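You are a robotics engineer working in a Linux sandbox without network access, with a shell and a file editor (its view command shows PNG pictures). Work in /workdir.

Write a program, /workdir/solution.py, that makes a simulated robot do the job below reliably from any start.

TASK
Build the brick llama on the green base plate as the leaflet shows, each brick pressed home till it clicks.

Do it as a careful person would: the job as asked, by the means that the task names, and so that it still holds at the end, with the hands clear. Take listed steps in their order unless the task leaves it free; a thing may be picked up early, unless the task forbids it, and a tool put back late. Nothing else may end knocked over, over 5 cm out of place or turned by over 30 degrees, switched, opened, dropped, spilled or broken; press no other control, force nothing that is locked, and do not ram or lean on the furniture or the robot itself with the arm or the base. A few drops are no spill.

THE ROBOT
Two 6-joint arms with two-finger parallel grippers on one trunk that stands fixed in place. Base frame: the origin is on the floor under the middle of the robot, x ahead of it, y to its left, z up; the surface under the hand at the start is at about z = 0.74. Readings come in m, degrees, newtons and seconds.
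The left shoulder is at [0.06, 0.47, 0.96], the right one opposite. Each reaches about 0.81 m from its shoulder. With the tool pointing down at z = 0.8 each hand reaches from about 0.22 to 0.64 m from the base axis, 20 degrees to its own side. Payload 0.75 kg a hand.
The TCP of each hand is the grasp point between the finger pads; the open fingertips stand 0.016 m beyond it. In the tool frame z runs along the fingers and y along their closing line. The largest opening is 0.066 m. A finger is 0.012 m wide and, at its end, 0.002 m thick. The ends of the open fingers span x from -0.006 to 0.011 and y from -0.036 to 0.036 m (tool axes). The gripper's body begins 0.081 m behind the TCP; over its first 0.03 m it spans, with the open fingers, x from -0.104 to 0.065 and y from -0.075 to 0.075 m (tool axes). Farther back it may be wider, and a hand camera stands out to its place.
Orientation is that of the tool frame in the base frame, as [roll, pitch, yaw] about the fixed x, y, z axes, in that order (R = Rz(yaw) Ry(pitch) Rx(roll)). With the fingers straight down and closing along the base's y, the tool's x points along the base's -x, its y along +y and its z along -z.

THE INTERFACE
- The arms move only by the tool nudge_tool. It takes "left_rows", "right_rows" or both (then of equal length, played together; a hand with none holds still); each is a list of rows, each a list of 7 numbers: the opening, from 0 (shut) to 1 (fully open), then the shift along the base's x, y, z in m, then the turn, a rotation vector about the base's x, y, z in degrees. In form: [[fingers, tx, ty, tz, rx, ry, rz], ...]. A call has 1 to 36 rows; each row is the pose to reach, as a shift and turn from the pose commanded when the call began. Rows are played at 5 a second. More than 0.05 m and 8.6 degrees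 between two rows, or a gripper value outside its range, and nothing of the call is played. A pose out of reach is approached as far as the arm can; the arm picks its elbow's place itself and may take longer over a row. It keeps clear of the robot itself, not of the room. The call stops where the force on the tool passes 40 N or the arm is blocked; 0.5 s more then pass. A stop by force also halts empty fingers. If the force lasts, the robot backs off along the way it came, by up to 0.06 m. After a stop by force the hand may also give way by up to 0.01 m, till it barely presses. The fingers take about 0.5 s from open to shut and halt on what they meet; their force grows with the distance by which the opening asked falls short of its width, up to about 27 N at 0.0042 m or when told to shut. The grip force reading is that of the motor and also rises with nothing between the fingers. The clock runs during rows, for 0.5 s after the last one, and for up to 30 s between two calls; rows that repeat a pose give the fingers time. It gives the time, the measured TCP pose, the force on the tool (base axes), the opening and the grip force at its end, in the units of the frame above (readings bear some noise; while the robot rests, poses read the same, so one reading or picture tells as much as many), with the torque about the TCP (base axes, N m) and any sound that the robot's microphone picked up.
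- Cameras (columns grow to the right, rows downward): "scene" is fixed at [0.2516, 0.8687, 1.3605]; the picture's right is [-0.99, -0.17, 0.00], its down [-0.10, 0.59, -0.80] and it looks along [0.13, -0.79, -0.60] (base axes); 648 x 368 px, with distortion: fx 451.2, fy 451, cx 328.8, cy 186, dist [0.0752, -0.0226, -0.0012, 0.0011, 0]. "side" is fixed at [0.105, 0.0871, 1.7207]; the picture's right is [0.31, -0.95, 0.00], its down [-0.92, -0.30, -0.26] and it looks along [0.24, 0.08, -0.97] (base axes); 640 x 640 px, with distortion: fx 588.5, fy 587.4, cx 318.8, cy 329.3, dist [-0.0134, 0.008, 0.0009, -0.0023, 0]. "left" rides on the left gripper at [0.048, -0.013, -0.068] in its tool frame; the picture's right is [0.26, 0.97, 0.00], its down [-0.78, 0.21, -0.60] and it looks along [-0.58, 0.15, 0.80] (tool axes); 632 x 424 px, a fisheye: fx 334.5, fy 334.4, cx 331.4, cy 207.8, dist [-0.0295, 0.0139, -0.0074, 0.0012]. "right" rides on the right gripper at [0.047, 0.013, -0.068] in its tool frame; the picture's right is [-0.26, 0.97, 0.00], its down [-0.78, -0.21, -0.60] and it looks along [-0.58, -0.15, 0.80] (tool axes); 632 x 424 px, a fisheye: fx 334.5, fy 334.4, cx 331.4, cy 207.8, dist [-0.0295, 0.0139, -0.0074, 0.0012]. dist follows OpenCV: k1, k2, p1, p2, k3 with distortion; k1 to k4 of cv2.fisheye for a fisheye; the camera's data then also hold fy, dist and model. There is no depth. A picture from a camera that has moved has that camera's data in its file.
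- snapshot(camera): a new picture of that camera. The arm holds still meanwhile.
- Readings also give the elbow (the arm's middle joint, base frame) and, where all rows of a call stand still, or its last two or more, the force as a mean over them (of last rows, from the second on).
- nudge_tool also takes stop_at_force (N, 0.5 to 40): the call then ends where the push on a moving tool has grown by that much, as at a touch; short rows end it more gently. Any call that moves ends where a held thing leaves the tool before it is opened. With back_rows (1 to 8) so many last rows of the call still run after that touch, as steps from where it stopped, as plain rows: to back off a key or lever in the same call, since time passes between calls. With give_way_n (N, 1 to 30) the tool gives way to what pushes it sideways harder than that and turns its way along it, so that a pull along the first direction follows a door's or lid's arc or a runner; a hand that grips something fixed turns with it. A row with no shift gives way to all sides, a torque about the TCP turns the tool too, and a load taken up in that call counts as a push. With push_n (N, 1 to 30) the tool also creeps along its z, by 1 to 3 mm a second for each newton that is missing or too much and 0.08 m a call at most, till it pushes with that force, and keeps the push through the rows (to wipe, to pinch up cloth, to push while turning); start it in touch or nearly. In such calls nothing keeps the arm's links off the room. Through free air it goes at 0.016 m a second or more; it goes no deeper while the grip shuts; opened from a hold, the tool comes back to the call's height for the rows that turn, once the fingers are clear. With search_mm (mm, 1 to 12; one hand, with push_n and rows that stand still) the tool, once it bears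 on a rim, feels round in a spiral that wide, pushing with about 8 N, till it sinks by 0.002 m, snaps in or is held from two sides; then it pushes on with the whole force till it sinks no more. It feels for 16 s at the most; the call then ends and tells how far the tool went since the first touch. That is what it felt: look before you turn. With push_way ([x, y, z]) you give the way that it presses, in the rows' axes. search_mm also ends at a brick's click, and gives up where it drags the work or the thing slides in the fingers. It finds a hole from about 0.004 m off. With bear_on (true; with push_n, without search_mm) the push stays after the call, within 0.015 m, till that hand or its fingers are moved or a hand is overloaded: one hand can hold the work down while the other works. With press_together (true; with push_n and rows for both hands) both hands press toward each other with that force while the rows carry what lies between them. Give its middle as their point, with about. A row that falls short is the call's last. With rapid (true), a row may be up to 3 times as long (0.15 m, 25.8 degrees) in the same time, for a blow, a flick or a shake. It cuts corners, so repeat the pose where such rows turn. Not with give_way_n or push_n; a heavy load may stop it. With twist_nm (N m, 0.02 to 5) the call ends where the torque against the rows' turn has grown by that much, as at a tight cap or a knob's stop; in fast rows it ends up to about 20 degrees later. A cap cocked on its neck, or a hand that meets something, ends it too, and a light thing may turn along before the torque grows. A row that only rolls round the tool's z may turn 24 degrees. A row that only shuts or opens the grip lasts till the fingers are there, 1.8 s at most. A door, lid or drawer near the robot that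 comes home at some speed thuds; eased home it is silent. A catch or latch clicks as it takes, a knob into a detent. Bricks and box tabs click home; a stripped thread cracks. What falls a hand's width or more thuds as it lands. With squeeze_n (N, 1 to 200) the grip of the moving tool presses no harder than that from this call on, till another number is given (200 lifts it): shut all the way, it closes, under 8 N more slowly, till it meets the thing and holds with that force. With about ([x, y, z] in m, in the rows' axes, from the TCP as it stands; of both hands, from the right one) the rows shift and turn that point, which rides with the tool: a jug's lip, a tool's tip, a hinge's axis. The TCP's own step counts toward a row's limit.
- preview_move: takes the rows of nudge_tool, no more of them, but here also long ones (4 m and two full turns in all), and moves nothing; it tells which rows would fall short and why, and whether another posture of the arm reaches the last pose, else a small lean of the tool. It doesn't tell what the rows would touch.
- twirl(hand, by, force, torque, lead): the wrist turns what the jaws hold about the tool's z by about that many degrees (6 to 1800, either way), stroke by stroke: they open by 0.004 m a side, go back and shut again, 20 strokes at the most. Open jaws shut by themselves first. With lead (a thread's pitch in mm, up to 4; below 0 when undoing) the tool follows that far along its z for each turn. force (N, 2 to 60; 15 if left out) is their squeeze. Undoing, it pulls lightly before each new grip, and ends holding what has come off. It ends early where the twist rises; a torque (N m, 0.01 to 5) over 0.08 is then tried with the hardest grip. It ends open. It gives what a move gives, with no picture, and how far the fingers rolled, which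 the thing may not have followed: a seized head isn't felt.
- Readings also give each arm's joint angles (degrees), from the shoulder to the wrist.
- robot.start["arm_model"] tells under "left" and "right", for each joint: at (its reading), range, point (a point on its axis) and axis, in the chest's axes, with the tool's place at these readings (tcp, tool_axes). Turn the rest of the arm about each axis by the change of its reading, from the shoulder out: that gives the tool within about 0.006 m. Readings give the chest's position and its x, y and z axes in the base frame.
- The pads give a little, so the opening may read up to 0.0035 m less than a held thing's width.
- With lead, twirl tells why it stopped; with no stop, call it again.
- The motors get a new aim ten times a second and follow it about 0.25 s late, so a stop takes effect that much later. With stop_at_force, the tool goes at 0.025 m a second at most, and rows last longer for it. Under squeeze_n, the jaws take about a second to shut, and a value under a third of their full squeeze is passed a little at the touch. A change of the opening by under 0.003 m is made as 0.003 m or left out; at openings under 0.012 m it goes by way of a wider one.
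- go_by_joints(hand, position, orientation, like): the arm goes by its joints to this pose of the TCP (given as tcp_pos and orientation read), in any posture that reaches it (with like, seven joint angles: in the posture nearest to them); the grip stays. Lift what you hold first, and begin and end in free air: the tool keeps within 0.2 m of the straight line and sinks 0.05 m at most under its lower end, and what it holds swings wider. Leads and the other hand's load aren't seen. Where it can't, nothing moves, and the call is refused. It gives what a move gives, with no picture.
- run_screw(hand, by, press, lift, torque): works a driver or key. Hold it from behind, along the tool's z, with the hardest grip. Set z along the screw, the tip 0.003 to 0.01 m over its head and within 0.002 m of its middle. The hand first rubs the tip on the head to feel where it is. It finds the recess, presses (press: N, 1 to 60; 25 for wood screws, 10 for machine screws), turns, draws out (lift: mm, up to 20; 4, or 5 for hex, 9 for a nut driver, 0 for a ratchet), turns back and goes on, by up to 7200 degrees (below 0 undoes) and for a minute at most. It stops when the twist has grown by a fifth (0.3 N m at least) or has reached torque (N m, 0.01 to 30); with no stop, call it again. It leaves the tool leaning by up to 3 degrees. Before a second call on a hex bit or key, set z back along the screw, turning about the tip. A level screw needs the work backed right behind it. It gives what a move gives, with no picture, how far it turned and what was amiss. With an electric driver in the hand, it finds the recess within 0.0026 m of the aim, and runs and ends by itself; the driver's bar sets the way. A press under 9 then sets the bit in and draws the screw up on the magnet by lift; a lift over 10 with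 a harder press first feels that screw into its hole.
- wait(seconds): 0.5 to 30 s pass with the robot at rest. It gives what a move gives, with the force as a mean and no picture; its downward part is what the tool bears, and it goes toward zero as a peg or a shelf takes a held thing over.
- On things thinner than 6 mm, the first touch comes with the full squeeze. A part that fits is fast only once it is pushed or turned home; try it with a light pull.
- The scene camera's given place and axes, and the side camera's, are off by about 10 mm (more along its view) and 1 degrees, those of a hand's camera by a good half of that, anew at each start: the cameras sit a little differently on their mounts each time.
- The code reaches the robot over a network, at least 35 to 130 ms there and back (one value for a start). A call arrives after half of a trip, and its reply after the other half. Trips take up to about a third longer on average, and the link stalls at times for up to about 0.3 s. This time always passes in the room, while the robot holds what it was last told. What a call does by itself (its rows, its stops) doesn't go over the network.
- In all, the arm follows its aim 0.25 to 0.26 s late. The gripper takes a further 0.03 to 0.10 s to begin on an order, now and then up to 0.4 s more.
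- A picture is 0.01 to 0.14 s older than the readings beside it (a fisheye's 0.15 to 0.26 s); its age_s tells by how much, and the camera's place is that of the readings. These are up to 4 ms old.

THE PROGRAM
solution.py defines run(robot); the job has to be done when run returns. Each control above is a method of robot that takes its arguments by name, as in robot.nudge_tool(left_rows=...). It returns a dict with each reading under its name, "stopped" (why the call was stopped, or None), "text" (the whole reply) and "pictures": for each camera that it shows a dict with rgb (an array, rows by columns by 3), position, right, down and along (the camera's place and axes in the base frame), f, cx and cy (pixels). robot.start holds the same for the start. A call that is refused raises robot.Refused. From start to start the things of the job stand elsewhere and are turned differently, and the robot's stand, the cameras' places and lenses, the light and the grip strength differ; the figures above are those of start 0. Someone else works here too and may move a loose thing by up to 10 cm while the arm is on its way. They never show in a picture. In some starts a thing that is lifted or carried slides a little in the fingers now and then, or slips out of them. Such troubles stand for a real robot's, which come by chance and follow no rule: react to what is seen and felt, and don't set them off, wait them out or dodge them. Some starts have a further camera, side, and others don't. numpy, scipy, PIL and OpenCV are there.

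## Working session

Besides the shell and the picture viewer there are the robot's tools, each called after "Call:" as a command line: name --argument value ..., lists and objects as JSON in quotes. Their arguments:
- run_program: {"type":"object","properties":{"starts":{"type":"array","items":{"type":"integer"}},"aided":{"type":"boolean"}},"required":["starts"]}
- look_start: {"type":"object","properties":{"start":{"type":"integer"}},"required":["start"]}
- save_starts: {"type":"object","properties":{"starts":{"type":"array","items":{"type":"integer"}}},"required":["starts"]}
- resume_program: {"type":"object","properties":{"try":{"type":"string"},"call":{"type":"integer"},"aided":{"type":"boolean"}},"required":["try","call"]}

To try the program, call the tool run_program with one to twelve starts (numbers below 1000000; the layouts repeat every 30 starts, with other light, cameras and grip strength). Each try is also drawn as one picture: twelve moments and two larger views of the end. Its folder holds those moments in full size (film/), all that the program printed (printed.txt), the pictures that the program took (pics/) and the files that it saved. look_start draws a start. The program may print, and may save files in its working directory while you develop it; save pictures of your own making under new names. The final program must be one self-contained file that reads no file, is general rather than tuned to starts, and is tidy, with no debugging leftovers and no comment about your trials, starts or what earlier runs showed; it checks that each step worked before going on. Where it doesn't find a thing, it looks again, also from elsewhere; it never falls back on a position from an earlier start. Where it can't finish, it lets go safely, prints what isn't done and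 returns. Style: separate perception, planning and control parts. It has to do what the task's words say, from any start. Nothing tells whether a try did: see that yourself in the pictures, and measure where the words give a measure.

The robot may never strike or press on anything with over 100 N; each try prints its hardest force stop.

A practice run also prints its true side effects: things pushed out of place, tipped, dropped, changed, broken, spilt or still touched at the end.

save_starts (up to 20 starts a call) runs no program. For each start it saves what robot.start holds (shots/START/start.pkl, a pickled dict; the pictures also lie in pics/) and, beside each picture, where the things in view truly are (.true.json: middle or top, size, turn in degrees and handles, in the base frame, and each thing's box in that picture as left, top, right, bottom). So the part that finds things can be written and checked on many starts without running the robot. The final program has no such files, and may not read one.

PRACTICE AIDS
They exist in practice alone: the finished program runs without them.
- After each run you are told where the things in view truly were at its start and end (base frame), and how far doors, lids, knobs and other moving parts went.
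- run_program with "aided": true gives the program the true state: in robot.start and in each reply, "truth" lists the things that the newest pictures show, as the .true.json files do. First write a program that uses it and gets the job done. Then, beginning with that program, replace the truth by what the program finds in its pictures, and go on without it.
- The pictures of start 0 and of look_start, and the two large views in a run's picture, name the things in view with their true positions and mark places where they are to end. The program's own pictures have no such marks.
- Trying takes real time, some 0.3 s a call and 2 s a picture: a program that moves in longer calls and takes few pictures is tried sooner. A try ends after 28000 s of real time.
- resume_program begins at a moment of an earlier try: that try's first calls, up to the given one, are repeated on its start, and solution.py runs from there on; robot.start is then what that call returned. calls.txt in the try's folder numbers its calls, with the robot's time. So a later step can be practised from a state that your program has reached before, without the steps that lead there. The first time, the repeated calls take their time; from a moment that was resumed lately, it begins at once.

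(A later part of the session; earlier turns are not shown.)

```bash
cd /workdir; ls; wc -l src/*.py dev/dev.py; cat dev/build.sh; cat solution.py
```

```text
dev
pics
runs
shots
solution.py
src
start0
v
   203 src/a_geometry.py
   229 src/b_kit.py
   249 src/c_fit.py
   196 src/d_detect.py
    92 src/e_calibrate.py
   135 src/f_scene.py
   398 src/g_plan.py
   135 src/h_arm.py
   396 src/i_build.py
    79 dev/dev.py
  2112 total
#!/bin/bash
cd /workdir; cat src/*.py > dev/lib.py; python3 -m py_compile dev/lib.py
import sys; sys.path.insert(0,'/workdir/dev')
from dev import *
def run(robot):
    drive(DBuilder(robot))
```

```bash
cd /workdir; cat src/i_build.py
```

```text
# Spots on the table from which each hand's camera surveys it, with the heading of the hand in degrees.
SURVEY = {"right": [(0.36, -0.19, 20), (0.57, -0.13, 0), (0.50, 0.02, 35), (0.33, 0.00, -20)],
          "left": [(0.33, 0.14, 20), (0.46, 0.12, -35), (0.58, 0.16, -10), (0.53, 0.35, 15), (0.34, 0.37, -25)]}
PARKING = {"left": pose((0.30, 0.47, 1.0), tool_axes(0, 0)), "right": pose((0.30, -0.47, 1.0), tool_axes(0, 0))}


@dataclass(eq=False)
class Load:
    """The brick between the fingers: its kind, its pose in the tool frame, its grasp, and all that rides with it."""

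    kind: Kind
    place: np.ndarray
    grasp: Grasp
    parts: list

    @property
    def width(self):
        return self.grasp.width

    def points(self):
        return np.concatenate([apply(self.place @ place, box_skin(shape.box[[0, -1]].T, 17 * MM))
                               for shape, place in self.parts])


class Builder:
    """Carries out the planner's moves, checking each by sight and feel."""

    def __init__(self, robot):
        self.arms = {side: Arm(robot, side) for side in SURVEY}
        self.scene = Scene()
        self.planner = Planner(self.scene, {side: arm.kinematics for side, arm in self.arms.items()})
        self.arm = None
        self.load = None
        self.trouble_spot = None
        self.sweeps = 0
        self.unfound = []

    # ----- Getting about -----

    def travel(self, goal):
        arm, load = self.arm, self.load
        room = Room(self.scene, model=load is None or len(load.parts) == 1)
        gap = load.width if load else max(arm.gap, arm.opening)
        arm.follow(room.route(arm.kinematics, arm.tool, goal, gap, load and load.points()))

    def park(self, side):
        self.arm = self.arms[side]
        if norm((self.arm.tool - PARKING[side])[:3, 3]) > 0.03:
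            self.travel(PARKING[side])

    def use(self, side):
        """Makes one arm the working one, with the other out of its way."""
        if self.arm is not self.arms[side]:
            self.park("left" if side == "right" else "right")
            self.arm = self.arms[side]

    # ----- Looking -----

    def viewpoint(self, side, spot, heading):
        """A clear pose within reach from which the camera looks down on a spot, or None."""
        arm, room = self.arms[side], Room(self.scene)
        for distance, turn, lean in grid([0.22, 0.29], np.array([0, -25, 25, -50, 50]) * DEG, np.arange(-15, 31, 5) * DEG):
            sight = arm.nominal[:3, 3] + arm.nominal[:3, :3] @ unit(np.array([0, -0.28, 1])) * distance
            axes = tool_axes(heading + turn, lean)
            tool = pose(spot - axes @ sight, axes)
            if arm.kinematics.reaches(tool, 15 * MM) and room.clearance(arm.kinematics, tool, FULL_GAP) > 25 * MM:
                return tool
        return None

    def look(self):
        """A picture of the working hand's camera, with the held brick counted as in the way."""
        picture, load = self.arm.look(), self.load
        return picture.behind([hull_planes(apply(self.arm.tool @ load.place, load.kind.shape.box))] if load else [])

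    def look_at(self, spot, heading):
        """A picture of a spot from above, by the working hand if it can get there; None if no hand can."""
        for side in sorted(self.arms, key=lambda side: side != self.arm.side)[:1 if self.load else 2]:
            tool = self.viewpoint(side, spot, heading)
            if tool is not None:
                self.use(side)
                self.arm.opening = 0 if self.load else FULL_GAP
                self.travel(tool)
                return self.look()
        return None

    def survey_with(self, side):
        """Takes one hand's survey pictures, finds its camera's mount from the fingers in them, and calibrates it."""
        self.use(side)
        arm, taken = self.arm, []
        for number, (x, y, heading) in enumerate(SURVEY[side]):
            tool = self.viewpoint(side, np.array([x, y, BOARD_Z]), heading * DEG)
            if tool is not None:
                arm.opening = FULL_GAP * (0.8 if number % 2 else 1)
                self.travel(raised(tool, 8 * MM))
                arm.land(tool, 8 * MM * UP)
                taken.append((arm.snapshot(), arm.angles, arm.gap))
        arm.eye.mount = fit_mount([(data, gap) for data, _, gap in taken], arm.nominal)[0]
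        shots = [Shot(arm.eye, angles, arm.picture(data, angles, gap)) for data, angles, gap in taken]
        for shot in shots:
            shot.things = find_things(shot.picture, KINDS + [PLATE], shot.picture.eye[:3, 3] + [0.07, 0, 0], 0.22)
        calibrate(shots)
        return shots

    def survey(self):
        """Calibrates both arms and their cameras, and maps the table."""
        scene = self.scene
        scene.heights[:] = BOARD_Z + 0.04
        shots = [shot for side in SURVEY for shot in self.survey_with(side)]
        self.misfit = calibrate(shots)
        scene.map_table([shot.picture for shot in shots])
        plates = [(thing, shot) for shot in shots for thing in shot.things if thing.kind == PLATE and scene.plausible(thing)]
        plates.sort(key=lambda entry: -entry[0].evidence)
        if plates:
            scene.locate_plate([shot.picture for _, shot in plates[:3]], [plates[0][0].place])
        for shot in shots:
            scene.learn(scene.masked(shot.picture), [thing for thing in shot.things if thing.kind != PLATE])
        return shots

    def sweep(self, done):
        """Looks the table over, from the spot of the last trouble outward and each time from elsewhere, till done."""
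        scene, self.sweeps = self.scene, self.sweeps + 1
        spots = [np.array([x, y, BOARD_Z]) for views in SURVEY.values() for x, y, _ in views]
        if self.trouble_spot is not None:
            first = np.r_[self.trouble_spot[:2], BOARD_Z]
            spots = [first, first] + sorted(spots, key=lambda spot: norm(spot - first))
        for number, spot in enumerate(spots):
            picture = self.look_at(spot, (0, 70, -70, 35, -35)[(number + self.sweeps - 1) % 5] * DEG)
            if picture is not None:
                if scene.plate is None or not scene.plate_seen:
                    scene.search_plate(picture)
                scene.look_over(picture, spot, 0.16, fallen=True)
            if done():
                return

    def search(self):
        """Looks for the plate and for bricks that are not known, unless that has just been in vain."""
        scene = self.scene
        missing = scene.missing()
        if not scene.plate_seen or set(missing) - set(self.unfound) or scene.to_do[0].kind not in [t.kind for t in scene.loose]:
            self.sweep(lambda: scene.plate_seen and not scene.missing())
            self.unfound = scene.missing()
        if not scene.plate_seen:
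            raise Mishap("the plate is not to be seen")

    def find_plate(self, picture):
        """Finds the plate about where it was, or gives it up as moved."""
        if not self.scene.locate_plate([picture], [self.scene.plate]):
            self.scene.plate_seen = False
            self.scene.search_plate(picture)
            raise Mishap("the plate is not where it was")

    # ----- Taking and laying down -----

    def seize(self, tool, width, room):
        """Brings the open fingers along their length to a tool pose and shuts them on something of that width."""
        arm = self.arm
        arm.opening = room.opening(arm.kinematics, [tool, backed(tool, 15 * MM)], width) or width + 7 * MM
        for _ in range(3):
            arm.land(tool, -12 * MM * tool[:3, 2])
            error = difference(tool, arm.tool)[:3]
            if error[2] < -5 * MM:
                break
            if norm(error) < 2.5 * MM:
                return arm.grip(0, rows=5)
        raise Mishap("the fingers do not get round the brick")

    def pick(self, move):
        """Picks the loose brick up; tells whether it was still where the move takes it to be."""
        arm, scene, kind = self.arm, self.scene, move.brick.kind
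        arm.opening = min(move.grasp.width + 20 * MM, FULL_GAP)
        self.travel(backed(move.place @ move.grasp.tool, PICK_HOVER))
        picture = arm.look()
        seen = scene.look_over(picture, move.place[:3, 3], 0.06 + kind.shape.half[0], fallen=not move.brick.upright)
        for brick in seen:
            place = kind.shape.turned_like(brick.place, move.place)
            if brick.kind == kind and norm(difference(move.place, place) / np.repeat([8 * MM, 10 * DEG], 3)) < 1:
                break
        else:
            scene.loose = [thing for thing in scene.loose if thing is not move.brick] + [t for t in seen if t not in scene.loose]
            scene.look_over(picture, move.place[:3, 3], 0.16)
            return False
        scene.loose = [thing for thing in scene.loose if not thing.overlaps(brick)]
        self.seize(place @ move.grasp.tool, move.grasp.width, Room(scene))
        self.load = Load(kind, inv(arm.tool) @ place, move.grasp, [(kind.shape, np.eye(4))])
        self.check_grip()
        arm.straight(raised(arm.tool, PLACE_HOVER))
        return True

    def holds(self):
        load = self.load
        least = load.grasp.width - (12 if load.grasp.skew and load.kind.form != "round" else 5) * MM
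        return least < self.arm.gap < load.grasp.width + 3 * MM

    def check_grip(self):
        if not self.holds():
            raise Mishap(f"the {self.load.kind} is not in the fingers")

    def see_load(self):
        """Takes a picture, finds the held brick in it, and gives the picture with that brick in the way."""
        arm, load = self.arm, self.load
        self.check_grip()
        picture = arm.look()
        fit = fit_held(picture, load.kind, arm.tool, arm.tool @ load.place)
        self.qualities = [fit.quality()]
        if fit.quality() > 0.25:
            load.place = inv(arm.tool) @ fit.place
        return picture.behind([hull_planes(apply(arm.tool @ load.place, load.kind.shape.box))])

    def holding(self, place):
        """The tool pose that puts the held brick at that place."""
        return place @ inv(self.load.place)

    def release(self, room):
        arm, width = self.arm, self.load.width
        self.load = None
        arm.grip(room.opening(arm.kinematics, [arm.tool], width) or width + 7 * MM)
        arm.straight(raised(arm.tool, PLACE_HOVER))

    def put_down(self, goal):
        """Lays the held brick on the board; where it has slipped too far to come level, it is let go askew."""
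        arm, scene, load = self.arm, self.scene, self.load
        self.travel(raised(self.holding(goal), PLACE_HOVER))
        picture = self.look() if load.grasp.skew else self.see_load()
        scene.look_over(picture, goal[:3, 3], 0.08)
        if any(thing.gap_to(apply(goal, load.kind.shape.filling)).min() < 12 * MM for thing in scene.loose):
            raise Mishap("something lies where the brick was to go")
        tool = self.holding(goal)
        if not self.planner.can_place(arm.side, Room(scene), tool, load.width, PICK_SLACK):
            tool = goal @ load.grasp.tool
        lowest = apply(tool @ load.place, load.kind.shape.solid)[:, 2].min()
        arm.land(raised(tool, BOARD_Z + 0.5 * MM - lowest), 10 * MM * UP, touching=True)
        self.release(Room(scene))
        self.trouble_spot = goal[:3, 3]
        if tilt_of(goal) < 1 * DEG:
            scene.loose.append(Thing(load.kind, goal, evidence=20, view=0.5))

    def lay_aside(self):
        """Lays the held brick on the nearest free spot."""
        arm, load = self.arm, self.load
        shape = load.kind.shape
        rest = np.eye(4) if tilt_of(arm.tool @ load.place) < 35 * DEG else shape.resting((arm.tool @ load.place)[:3, :3])
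        goal = self.planner.free_goal(arm.side, load.grasp, shape, rest, arm.tool[:3, 3])
        if goal is None:
            raise Mishap("there is no free spot for the brick")
        self.put_down(goal)

    def carry_plate(self, move):
        arm, scene, step = self.arm, self.scene, move.step
        arm.opening = min(move.grasp.width + 20 * MM, FULL_GAP)
        self.travel(backed(move.place @ move.grasp.tool, PICK_HOVER))
        self.find_plate(arm.look())
        others = [other for other in scene.built if other is not step]
        self.seize(scene.plate @ step.place @ move.grasp.tool, move.grasp.width, Room(scene, built=others))
        parts = [(shape, inv(step.place) @ place) for shape, place in model_parts(scene.built)]
        self.load = Load(step.kind, inv(arm.tool) @ scene.plate @ step.place, move.grasp, parts)
        scene.plate_seen = False
        self.check_grip()
        arm.straight(raised(arm.tool, PLACE_HOVER))
        self.travel(raised(self.holding(move.goal), PLACE_HOVER))
        self.see_load()
        arm.land(self.holding(move.goal), 10 * MM * UP, touching=True)
        scene.plate = move.goal @ inv(step.place)
        self.release(Room(scene, built=others))
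        self.find_plate(arm.look())

    # ----- Building -----

    def misalignment(self, step):
        """Looks at the held brick and the llama; gives how far the brick is beside its seat, and how far above it."""
        picture = self.see_load()
        fit = fit_model(picture, self.scene.built, self.scene.plate)
        self.qualities.append(fit.quality())
        if fit.quality() > 0.35:
            self.scene.plate = fit.place
        else:
            self.find_plate(picture)
        feet = step.kind.shape.studs * [1, 1, 0]
        errors = apply(inv(self.scene.plate @ step.place) @ self.arm.tool @ self.load.place, feet) - feet
        return norm(errors[:, :2]).max(), errors[:, 2].mean()

    def press_home(self, step):
        """Presses the held brick down, harder while it is on the studs but silent; tells whether it is home."""
        arm, force = self.arm, 8 + 2.6 * step.studs
        way = self.scene.plate[:3, :3] @ rot((0, step.slant * DEG, 0)) @ -UP
        point = apply(self.scene.plate @ step.place, (step.held_at * PITCH, 0, 0))
        arm.clicks = 0
        while True:
            arm.press(force * way, point)
            aside, height = self.misalignment(step)
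            force += 5
            home = arm.clicks and height < 1.5 * MM
            if home or (aside > 0.9 * MM and height > 2.5 * MM) or arm.force[2] > 29 or force > 36:
                arm.relax()
                return home or height < 0.7 * MM

    def attach(self, move):
        arm, scene, step = self.arm, self.scene, move.step
        beside = [other for other in scene.built if other.layer == step.layer and abs(other.middle - step.middle) < 2.6]
        away = sum(np.sign(step.middle - other.middle) for other in beside) * 1.5 * MM * scene.plate[:3, 0]
        self.trouble_spot = move.goal[:3, 3]
        self.travel(shifted(self.holding(raised(move.goal, PLACE_HOVER)), 2 * away))
        self.find_plate(self.see_load())
        bias = np.zeros(3)
        for attempt in range(13):
            seat = scene.plate @ step.place
            if not self.planner.can_place(arm.side, Room(scene), self.holding(seat), self.load.width, 2 * MM):
                raise Mishap(f"the {step.kind} cannot be brought to its seat as it is held")
            if attempt == 0:
                arm.land(shifted(self.holding(raised(seat, 9 * MM)), 1.5 * away), 9 * MM * UP + away)
                self.misalignment(step)
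                continue
            goal = self.holding(raised(seat, 2.5 * MM))
            arm.land(shifted(goal, -bias), 9 * MM * UP + away, touching=True)
            bias += 0.4 * (arm.tool - goal)[:3, 3] * [1, 1, 0]
            aside, height = self.misalignment(step)
            if height > STUD_HEIGHT + 0.7 * MM:
                bias += 0.5 * MM * UP
            if (aside < 1 * MM or height < 2.5 * MM) and self.press_home(step):
                self.release(Room(scene))
                return scene.built.append(step)
        raise Mishap(f"the {step.kind} does not click")

    def carry_out(self, move):
        self.use(move.side)
        self.trouble_spot = move.place[:3, 3]
        if move.brick is None:
            self.carry_plate(move)
        elif self.pick(move):
            self.attach(move) if move.step else self.put_down(move.goal)

    def recover(self):
        """Gets the working hand free and empty after a mishap."""
        arm, scene = self.arm, self.scene
        if self.load and not self.holds():
            self.trouble_spot, self.load = arm.tool[:3, 3], None
        if self.load is None:
            arm.grip(max(arm.opening, arm.gap + 6 * MM))
        if Room(scene).clearance(arm.kinematics, arm.tool, arm.gap, self.load and self.load.points()) < 25 * MM:
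            arm.straight(raised(arm.tool, PLACE_HOVER))
        if self.load and len(self.load.parts) > 1:
            lowest = apply(arm.tool, self.load.points())[:, 2].min()
            arm.straight(raised(arm.tool, BOARD_Z - lowest))
            scene.plate = arm.tool @ self.load.place @ self.load.parts[0][1]
            self.release(Room(scene, model=False))
        elif self.load:
            if not scene.plate_seen:
                self.sweep(lambda: scene.plate_seen)
            self.lay_aside()

    def inspect(self):
        """Looks at the finished llama from two sides, and takes steps back whose bricks are not on it."""
        scene = self.scene
        pictures = [self.look_at(raised(scene.plate, 0.07)[:3, 3], heading * DEG) for heading in (-40, 40)]
        absent = [set(scene.absent(picture)) for picture in pictures if picture is not None]
        while absent and all(scene.built[-1] in steps for steps in absent):
            print(f"The {scene.built.pop().kind} is not on the llama.")

    def build(self):
        self.survey()
        troubled, move = False, None
        for _ in range(120):
            try:
                if troubled:
                    self.recover()
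                troubled, move = False, None
                if not self.scene.to_do:
                    self.inspect()
                if not self.scene.to_do:
                    return
                self.search()
                move = self.planner.next_move()
                if move is None:
                    self.sweep(lambda: False)
                else:
                    self.carry_out(move)
            except Mishap as mishap:
                print(f"Mishap: {mishap}.")
                if move and not troubled:
                    self.planner.failures.append((move.side, move.place @ move.grasp.tool))
                troubled = True
            if self.sweeps > 12:
                return

    def withdraw(self):
        for side in sorted(self.arms, key=lambda side: side != self.arm.side):
            self.park(side)


def run(robot):
    builder = Builder(robot)
    builder.build()
    builder.withdraw()
    left = builder.scene.to_do
    print("Not built: " + ", ".join(str(step.kind) for step in left) if left else "The llama is built.")
```

```bash
cd /workdir; cat src/a_geometry.py src/b_kit.py
```

```text
"""Builds the brick llama of the leaflet on the green base plate.

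The file has five parts: geometry, the kit, perception, planning and control.
Poses are 4x4 matrices; lengths are in metres and angles in radians.
"""
import copy
from collections import Counter
from dataclasses import dataclass, field, replace
from functools import lru_cache
from itertools import islice

import cv2
import numpy as np
from scipy.optimize import least_squares
from scipy.spatial import ConvexHull, KDTree
from scipy.spatial.transform import Rotation

# =============================================================================
# Geometry
# =============================================================================

MM = 0.001
DEG = np.pi / 180
UP = np.array([0.0, 0.0, 1.0])


def rot(vector):
    return cv2.Rodrigues(np.asarray(vector, float))[0]


def rotvec(matrix):
    return Rotation.from_matrix(matrix[:3, :3]).as_rotvec()


def pose(position=(0, 0, 0), turn=(0, 0, 0)):
    """A pose from a position and a rotation vector or matrix."""
    result = np.eye(4)
    result[:3, :3] = turn if np.ndim(turn) == 2 else rot(turn)
    result[:3, 3] = position
    return result


def flat_pose(x, y, z, yaw):
    return pose((x, y, z), (0, 0, yaw))


def flat_poses(rows):
    """A stack of poses from rows of x, y, z and yaw."""
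    result = np.tile(np.eye(4), (len(rows), 1, 1))
    result[:, :3, :3] = Rotation.from_rotvec(rows[:, 3:] * UP).as_matrix()
    result[:, :3, 3] = rows[:, :3]
    return result


def inv(a):
    return pose(-a[:3, :3].T @ a[:3, 3], a[:3, :3].T)


def apply(a, points):
    """Points moved by a pose, or by each of a stack of poses."""
    moved = np.asarray(points) @ np.swapaxes(a[..., :3, :3], -1, -2)
    return moved + (a[:3, 3] if a.ndim == 2 else a[:, None, :3, 3])


def shifted(a, shift):
    return pose(a[:3, 3] + shift, a[:3, :3])


def raised(a, height):
    return shifted(a, height * UP)


def difference(a, b):
    """Shift and turn, in the axes of a, that lead from a to b."""
    step = inv(a) @ b
    return np.r_[step[:3, 3], rotvec(step)]


def between(a, b, share):
    turn = rot(share * rotvec(b[:3, :3] @ a[:3, :3].T))
    return pose(a[:3, 3] + share * (b[:3, 3] - a[:3, 3]), turn @ a[:3, :3])


def strides(a, b, shift, turn=7 * DEG):
    """How many steps of at most this shift and turn lead from one pose to another."""
    step = difference(a, b)
    return int(max(norm(step[:3]) / shift, norm(step[3:]) / turn)) + 1


def yaw_of(a):
    return np.arctan2(a[1, 0], a[0, 0])


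def tilt_of(a):
    return np.arccos(np.clip(a[2, 2], -1, 1))


def wrap(angle):
    return (angle + np.pi) % (2 * np.pi) - np.pi


def norm(vectors):
    return np.linalg.norm(vectors, axis=-1)


def unit(vectors):
    return vectors / (norm(vectors)[..., None] + 1e-12)


def grid(*axes):
    return np.stack(np.meshgrid(*axes, indexing="ij"), -1).reshape(-1, len(axes))


def hull_planes(corners):
    """The faces of a convex solid as rows (normal, offset), negative inside."""
    return np.unique(ConvexHull(corners).equations.round(7), axis=0)


def outside(points, planes):
    """About how far points lie outside a convex solid; negative inside."""
    return (points @ planes[:, :3].T + planes[:, 3]).max(-1)


def tool_axes(heading, lean):
    """The tool with its fingers down, leaning their tips toward the heading."""
    return rot((0, 0, heading)) @ rot((0, -lean, 0)) @ np.diag([-1.0, 1.0, -1.0])


class Kinematics:
    """An arm as waist, shoulder, elbow and a roll-pitch-roll wrist."""

    FLANGE = np.array([[0.0, 0.0, 1.0], [0.0, 1.0, 0.0], [-1.0, 0.0, 0.0]])

    def __init__(self, start, side):
        model = start["arm_model"][side]
        chest = pose(start["chest position"], np.array(start["chest axes"]).T)
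        real = [i for i, (low, high) in enumerate(model["range"]) if high > low]
        points = apply(chest, model["point"])[real]
        tool = chest @ pose(model["tcp"], rotvec(np.array(model["tool_axes"]).T))
        self.shoulder = points[1]
        self.upper = norm(points[2] - points[1])
        self.fore = norm(points[4] - points[2])
        self.hand = norm(tool[:3, 3] - points[4])
        angles = self.angles(tool)
        axes = (np.array(model["axis"]) @ chest[:3, :3].T)[real]
        signs = np.sign((self.jacobian(angles)[3:].T * axes).sum(1))
        room = (np.array(model["range"]) - np.array(model["at"])[:, None])[real] * DEG
        self.limits = np.sort(angles[:, None] + signs[:, None] * room, axis=1)

    def wrist(self, tool):
        return tool[..., :3, 3] - self.hand * tool[..., :3, 2]

    def elbow(self, angles):
        return self.shoulder + self.upper * (rot((0, 0, angles[0])) @ rot((0, angles[1], 0)))[:, 0]

    def slack(self, tool):
        """How much farther the arm could stretch before it is nearly straight or the shoulder is at its stop."""
        to = self.wrist(tool) - self.shoulder
        out, up = norm(to[..., :2]), to[..., 2]
        lowest = 2.2 * DEG - self.limits[1, 1]
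        at_stop = self.fore - np.hypot(out - self.upper * np.cos(lowest), up - self.upper * np.sin(lowest))
        straight = self.upper + self.fore - 8 * MM - norm(to)
        return np.minimum(straight, np.where((up < out * np.tan(lowest)) & (out > self.upper), at_stop, np.inf))

    def angles(self, tool):
        to = self.wrist(tool) - self.shoulder
        a, b = self.upper, self.fore
        bend = np.arccos(np.clip((to @ to - a * a - b * b) / (2 * a * b), -1, 1))
        waist = np.arctan2(to[1], to[0])
        lift = -np.arctan2(to[2], np.hypot(to[0], to[1])) - np.arctan2(b * np.sin(bend), a + b * np.cos(bend))
        w = (rot((0, 0, waist)) @ rot((0, lift + bend, 0))).T @ tool[:3, :3] @ self.FLANGE.T
        return np.array([waist, lift, bend, np.arctan2(w[1, 0], -w[2, 0]),
                         np.arccos(np.clip(w[0, 0], -1, 1)), np.arctan2(w[0, 1], w[0, 2])])

    def tool(self, angles):
        upper = rot((0, 0, angles[0])) @ rot((0, angles[1], 0))
        fore = upper @ rot((0, angles[2], 0))
        hand = fore @ rot((angles[3], 0, 0)) @ rot((0, angles[4], 0)) @ rot((angles[5], 0, 0))
        place = self.shoulder + self.upper * upper[:, 0] + self.fore * fore[:, 0] + self.hand * hand[:, 0]
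        return pose(place, hand @ self.FLANGE)

    def jacobian(self, angles):
        here = self.tool(angles)
        columns = [self.tool(angles + 1e-5 * step) for step in np.eye(6)]
        return np.array([np.r_[(c - here)[:3, 3], rotvec(c[:3, :3] @ here[:3, :3].T)] for c in columns]).T / 1e-5

    def line(self, start, goal, stride=0.03):
        """Joint angles along a straight line between two tool poses."""
        count = strides(start, goal, stride)
        return np.array([self.angles(between(start, goal, (k + 1) / count)) for k in range(count)])

    def arc(self, start, goal, stride=0.035):
        """Joint angles in even steps from one set to another."""
        stations = [self.tool(angles) for angles in np.linspace(start, goal, 7)]
        count = sum(strides(a, b, stride / 6, 1.2 * DEG) for a, b in zip(stations, stations[1:])) // 6
        return np.linspace(start, goal, max(count, int(abs(goal - start).max() / (10 * DEG)) + 1) + 1)[1:]

    def reaches(self, tool, slack):
        if self.slack(tool) < slack:
            return False
        angles = self.angles(tool)
        margin = np.minimum(angles - self.limits[:, 0], self.limits[:, 1] - angles)
        return margin[1] > 2 * DEG and margin[[0, 2, 3, 4, 5]].min() > 8 * DEG and angles[4] > 9 * DEG


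# =============================================================================
# The kit: shapes of the bricks, the leaflet's llama and the robot's hand
# =============================================================================

PITCH = 16 * MM
BRICK_HEIGHT = 19.2 * MM
PLATE_HEIGHT = 6.4 * MM
STUD_HEIGHT = 4.0 * MM
STUD_RADIUS = 4.63 * MM
HOLE_RADIUS = 2.89 * MM
SLOPE_LIP = 7.3 * MM
TABLE_Z = 0.740
BOARD_Z = 0.746

EDGE, HOLE, RIM, FOOT = range(4)


@dataclass(eq=False)
class Outline:
    """Points on the edges of a thing, and the convex solids that may hide them."""

    points: np.ndarray
    tangents: np.ndarray
    outward: np.ndarray
    kinds: np.ndarray
    owners: np.ndarray
    solids: list = field(default_factory=list)

    @classmethod
    def of(cls, points, tangents, outward, kind):
        spread = [np.broadcast_to(v, points.shape) for v in (tangents, outward)]
        return cls(points, *spread, np.full(len(points), kind), np.zeros(len(points), int))

    @classmethod
    def line(cls, a, b, kind=EDGE, outward=(0, 0, 0), spacing=2.5 * MM):
        count = max(1, int(norm(b - a) / spacing))
        share = (np.arange(count)[:, None] + 0.5) / count
        return cls.of(a + share * (b - a), unit(b - a), outward, kind)

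    @classmethod
    def ring(cls, centre, radius, count, kind):
        angle = np.arange(count) * 2 * np.pi / count
        out = np.c_[np.cos(angle), np.sin(angle), 0 * angle]
        return cls.of(centre + radius * out, np.cross(UP, out), out, kind)

    @classmethod
    def joined(cls, pieces):
        columns = zip(*[(p.points, p.tangents, p.outward, p.kinds, p.owners + i) for i, p in enumerate(pieces)])
        return cls(*map(np.concatenate, columns), [s for p in pieces for s in p.solids])

    def moved(self, by):
        turn = by[:3, :3].T
        return Outline(apply(by, self.points), self.tangents @ turn, self.outward @ turn, self.kinds,
                       self.owners, [s @ inv(by) for s in self.solids])

    def only(self, which):
        return Outline(self.points[which], self.tangents[which], self.outward[which], self.kinds[which],
                       self.owners[which], self.solids)


class Shape:
    """A brick with its origin under its middle and x along its length; a slope falls toward +x."""

    def __init__(self, length, width, form="box"):
        self.form = form
        self.height = PLATE_HEIGHT if form == "plate" else BRICK_HEIGHT
        self.half = np.array([length, width]) * PITCH / 2 - (0.45 if form == "round" else 0.27) * MM
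        self.turns = 1 if form == "slope" else 4 if length == width else 2
        cells = grid(np.arange(length) - (length - 1) / 2, np.arange(width) - (width - 1) / 2) * PITCH
        cells = cells[cells[:, 0] < 0] if form == "slope" else cells
        self.studs = np.c_[cells, np.full(len(cells), self.height)]
        self.corners, pieces = self.cylinder() if form == "round" else self.prism()
        for stud in self.studs:
            top = stud + STUD_HEIGHT * UP
            pieces += [Outline.ring(top, HOLE_RADIUS, 10, HOLE), Outline.ring(top, STUD_RADIUS, 12, RIM),
                       Outline.ring(stud, STUD_RADIUS, 12, FOOT)]
        self.planes = hull_planes(self.corners)
        self.solid = np.r_[self.corners, self.studs + STUD_HEIGHT * UP]
        self.outline = Outline.joined(pieces)
        self.outline.owners[:] = 0
        self.outline.solids = [self.planes]
        self.sketch = self.outline.only(slice(None, None, 2))
        self.middle = self.height / 2 * UP
        self.box = grid(*np.c_[-self.half, self.half], [0, self.height + STUD_HEIGHT])
        inner = grid(*[np.linspace(3 * MM - h, h - 3 * MM, int(h / (3 * MM))) for h in self.half],
                     np.linspace(3 * MM, self.height - 2 * MM, 3))
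        self.filling = inner[outside(inner, self.planes) < -1.5 * MM]

    def cylinder(self):
        rings = [Outline.ring(z * UP, self.half[0], 36, EDGE) for z in (0, self.height)]
        return np.concatenate([ring.points[::2] for ring in rings]), rings

    def prism(self):
        (a, b), h = self.half, self.height
        front = [(a, SLOPE_LIP), (0, h)] if self.form == "slope" else [(a, h)]
        profile = [(-a, 0), (a, 0), *front, (-a, h)]
        corners = np.array([[x, y, z] for y in (-b, b) for x, z in profile])
        n = len(profile)
        pairs = [pair for i in range(n) for pair in ((i, (i + 1) % n), (n + i, n + (i + 1) % n), (i, n + i))]
        return corners, [Outline.line(corners[i], corners[j]) for i, j in pairs]

    def alike(self):
        """The turns after which the brick looks the same."""
        return [flat_pose(0, 0, 0, 2 * np.pi * k / self.turns) for k in range(self.turns)]

    def turned_like(self, place, other):
        """Of the poses that look like place, the one that is turned most like the other."""
        return max((place @ turn for turn in self.alike()), key=lambda p: (p[:3, :3] * other[:3, :3]).sum())

    def resting(self, turn):
        """The pose of the brick, so turned, with its middle over the origin and its lowest point at z = 0."""
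        lowest = (self.solid @ turn[2]).min()
        return pose(np.r_[-turn[:2] @ self.middle, -lowest], turn)

    def fallen(self):
        """The ways in which the brick can lie on a side or on its studs."""
        turns = [(90, 0, 0), (180, 0, 0)] + [(0, -90, 0)] * (self.turns < 4)
        turns += [(-90, 0, 0), (0, 135, 0)] * (self.form == "slope")
        return [self.resting(rot(np.array(turn) * DEG)) for turn in turns]


SHAPES = {"2x2": Shape(2, 2), "2x3": Shape(3, 2), "2x6": Shape(6, 2), "1x2": Shape(2, 1),
          "slope": Shape(2, 2, "slope"), "round": Shape(2, 2, "round"), "plate": Shape(10, 4, "plate")}


@dataclass(frozen=True)
class Kind:
    colour: str
    form: str

    @property
    def shape(self):
        return SHAPES[self.form]

    def __str__(self):
        return f"{self.colour} {self.form}"


@dataclass(frozen=True)
class Step:
    """A brick of the llama: its middle in studs from the plate's tail end, its layer and its turn.

    It is held that many studs along its length from its middle, over what bears it, and goes onto so many studs.
    On the overhanging neck, the push is slanted by some degrees toward the tail so that it levers nothing off.
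    """

    kind: Kind
    middle: float
    layer: int
    degrees: int = 0
    held_at: float = 0
    studs: int = 4
    slant: int = 0

    @property
    def place(self):
        return flat_pose((self.middle - 5) * PITCH, 0, PLATE_HEIGHT + self.layer * BRICK_HEIGHT, self.degrees * DEG)


PLATE = Kind("green", "plate")
LLAMA = [
    Step(Kind("brown", "2x2"), 6, 0), Step(Kind("brown", "2x2"), 2, 0),
    Step(Kind("white", "2x2"), 2, 1), Step(Kind("white", "2x2"), 6, 1),
    Step(Kind("white", "2x6"), 4, 2, studs=8),
    Step(Kind("red", "2x2"), 4, 3), Step(Kind("white", "slope"), 2, 3, 180, held_at=-0.3),
    Step(Kind("white", "2x3"), 6.5, 3, held_at=-0.5), Step(Kind("yellow", "round"), 4, 4),
    Step(Kind("pink", "2x2"), 7, 4, slant=6), Step(Kind("white", "2x2"), 7, 5, slant=8),
    Step(Kind("beige", "2x3"), 7.5, 6, held_at=-0.5, slant=8), Step(Kind("brown", "1x2"), 6.5, 7, 90, studs=2),
    Step(Kind("white", "slope"), 8, 7, held_at=-0.3, slant=14),
]
KINDS = list(dict.fromkeys(step.kind for step in LLAMA))


def model_parts(steps):
    """The plate and the bricks of these steps, as shapes with their poses on the plate."""
    return [(PLATE.shape, np.eye(4))] + [(step.kind.shape, step.place) for step in steps]


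def model_outline(steps):
    return Outline.joined([shape.outline.moved(place) for shape, place in model_parts(steps)])


# A finger in the tool frame, in mm, with y counted outward from its gripping face.
FINGER_EDGES = [((8.4, 0.4, 16), (-0.3, 0.3, 16), (0, -1, 0)),
                ((-0.3, 0.3, 16), (-13.6, 4.0, -20), (-1, -1, 0)),
                ((9.5, 2.5, 16), (16.5, 18.5, -20), (1, 1, 1))]
FINGER_SECTIONS = [(16, (-0.5, 9.5), (0, 2.5)), (-20, (-14, 17), (2.5, 18.5)), (-72, (-35, 34), (0, 43))]
FULL_GAP = 66 * MM
FINGERTIP = np.array([4.0, 0.0, 16.0]) * MM
# The rest of the hand as boxes, in mm: finger rail, brackets, camera and wrist.
HAND_BOXES = [((-40, 40), (-76, 76), (-130, -76)), ((-104, 65), (-32, 32), (-140, -81)),
              ((32, 66), (-28, 28), (-81, -58)), ((-40, 40), (-40, 40), (-240, -140))]


def at_finger(points_mm, gap, sign):
    return (np.asarray(points_mm, float) * MM + [0, gap / 2, 0]) * [1, sign, 1]


def finger_outline(gap):
    lines = [Outline.line(*at_finger([a, b], gap, sign), HOLE, np.multiply(out, [1, sign, 1]), 2 * MM)
             for sign in (-1, 1) for a, b, out in FINGER_EDGES]
    return Outline.joined(lines)


def finger_solids(gap):
    sections = [grid(xs, ys, [z]) for z, xs, ys in FINGER_SECTIONS]
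    return [hull_planes(at_finger(np.r_[a, b], gap, sign))
            for sign in (-1, 1) for a, b in zip(sections, sections[1:])]


def box_skin(ranges, spacing):
    """Points on the surface of a box that is given by its ranges along x, y and z."""
    points = grid(*[np.linspace(low, high, int((high - low) / spacing) + 2) for low, high in ranges])
    return points[(np.isclose(points, points.min(0)) | np.isclose(points, points.max(0))).any(1)]


@lru_cache
def hand_points(gap):
    """Points on the hand in the tool frame, each with the room that it is to keep around it."""
    heights, xs, ys = (np.array(column)[::-1] for column in zip(*FINGER_SECTIONS))
    finger = np.concatenate([grid(*[np.linspace(*[np.interp(z, heights, span[:, end]) for end in (0, 1)], count)
                                    for span, count in ((xs, 3), (ys, 2))], [z])
                             for z in (16, 12, 8, 4, 0, -6, -12, -20, -32, -45, -58, -72)])
    fingers = np.concatenate([at_finger(finger, gap, sign) for sign in (-1, 1)])
    body = np.concatenate([box_skin(box, 24) for box in HAND_BOXES]) * MM
    points = np.r_[fingers, body]
    return points, np.interp(-points[:, 2], [0, 60 * MM], [0, 6 * MM])
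```

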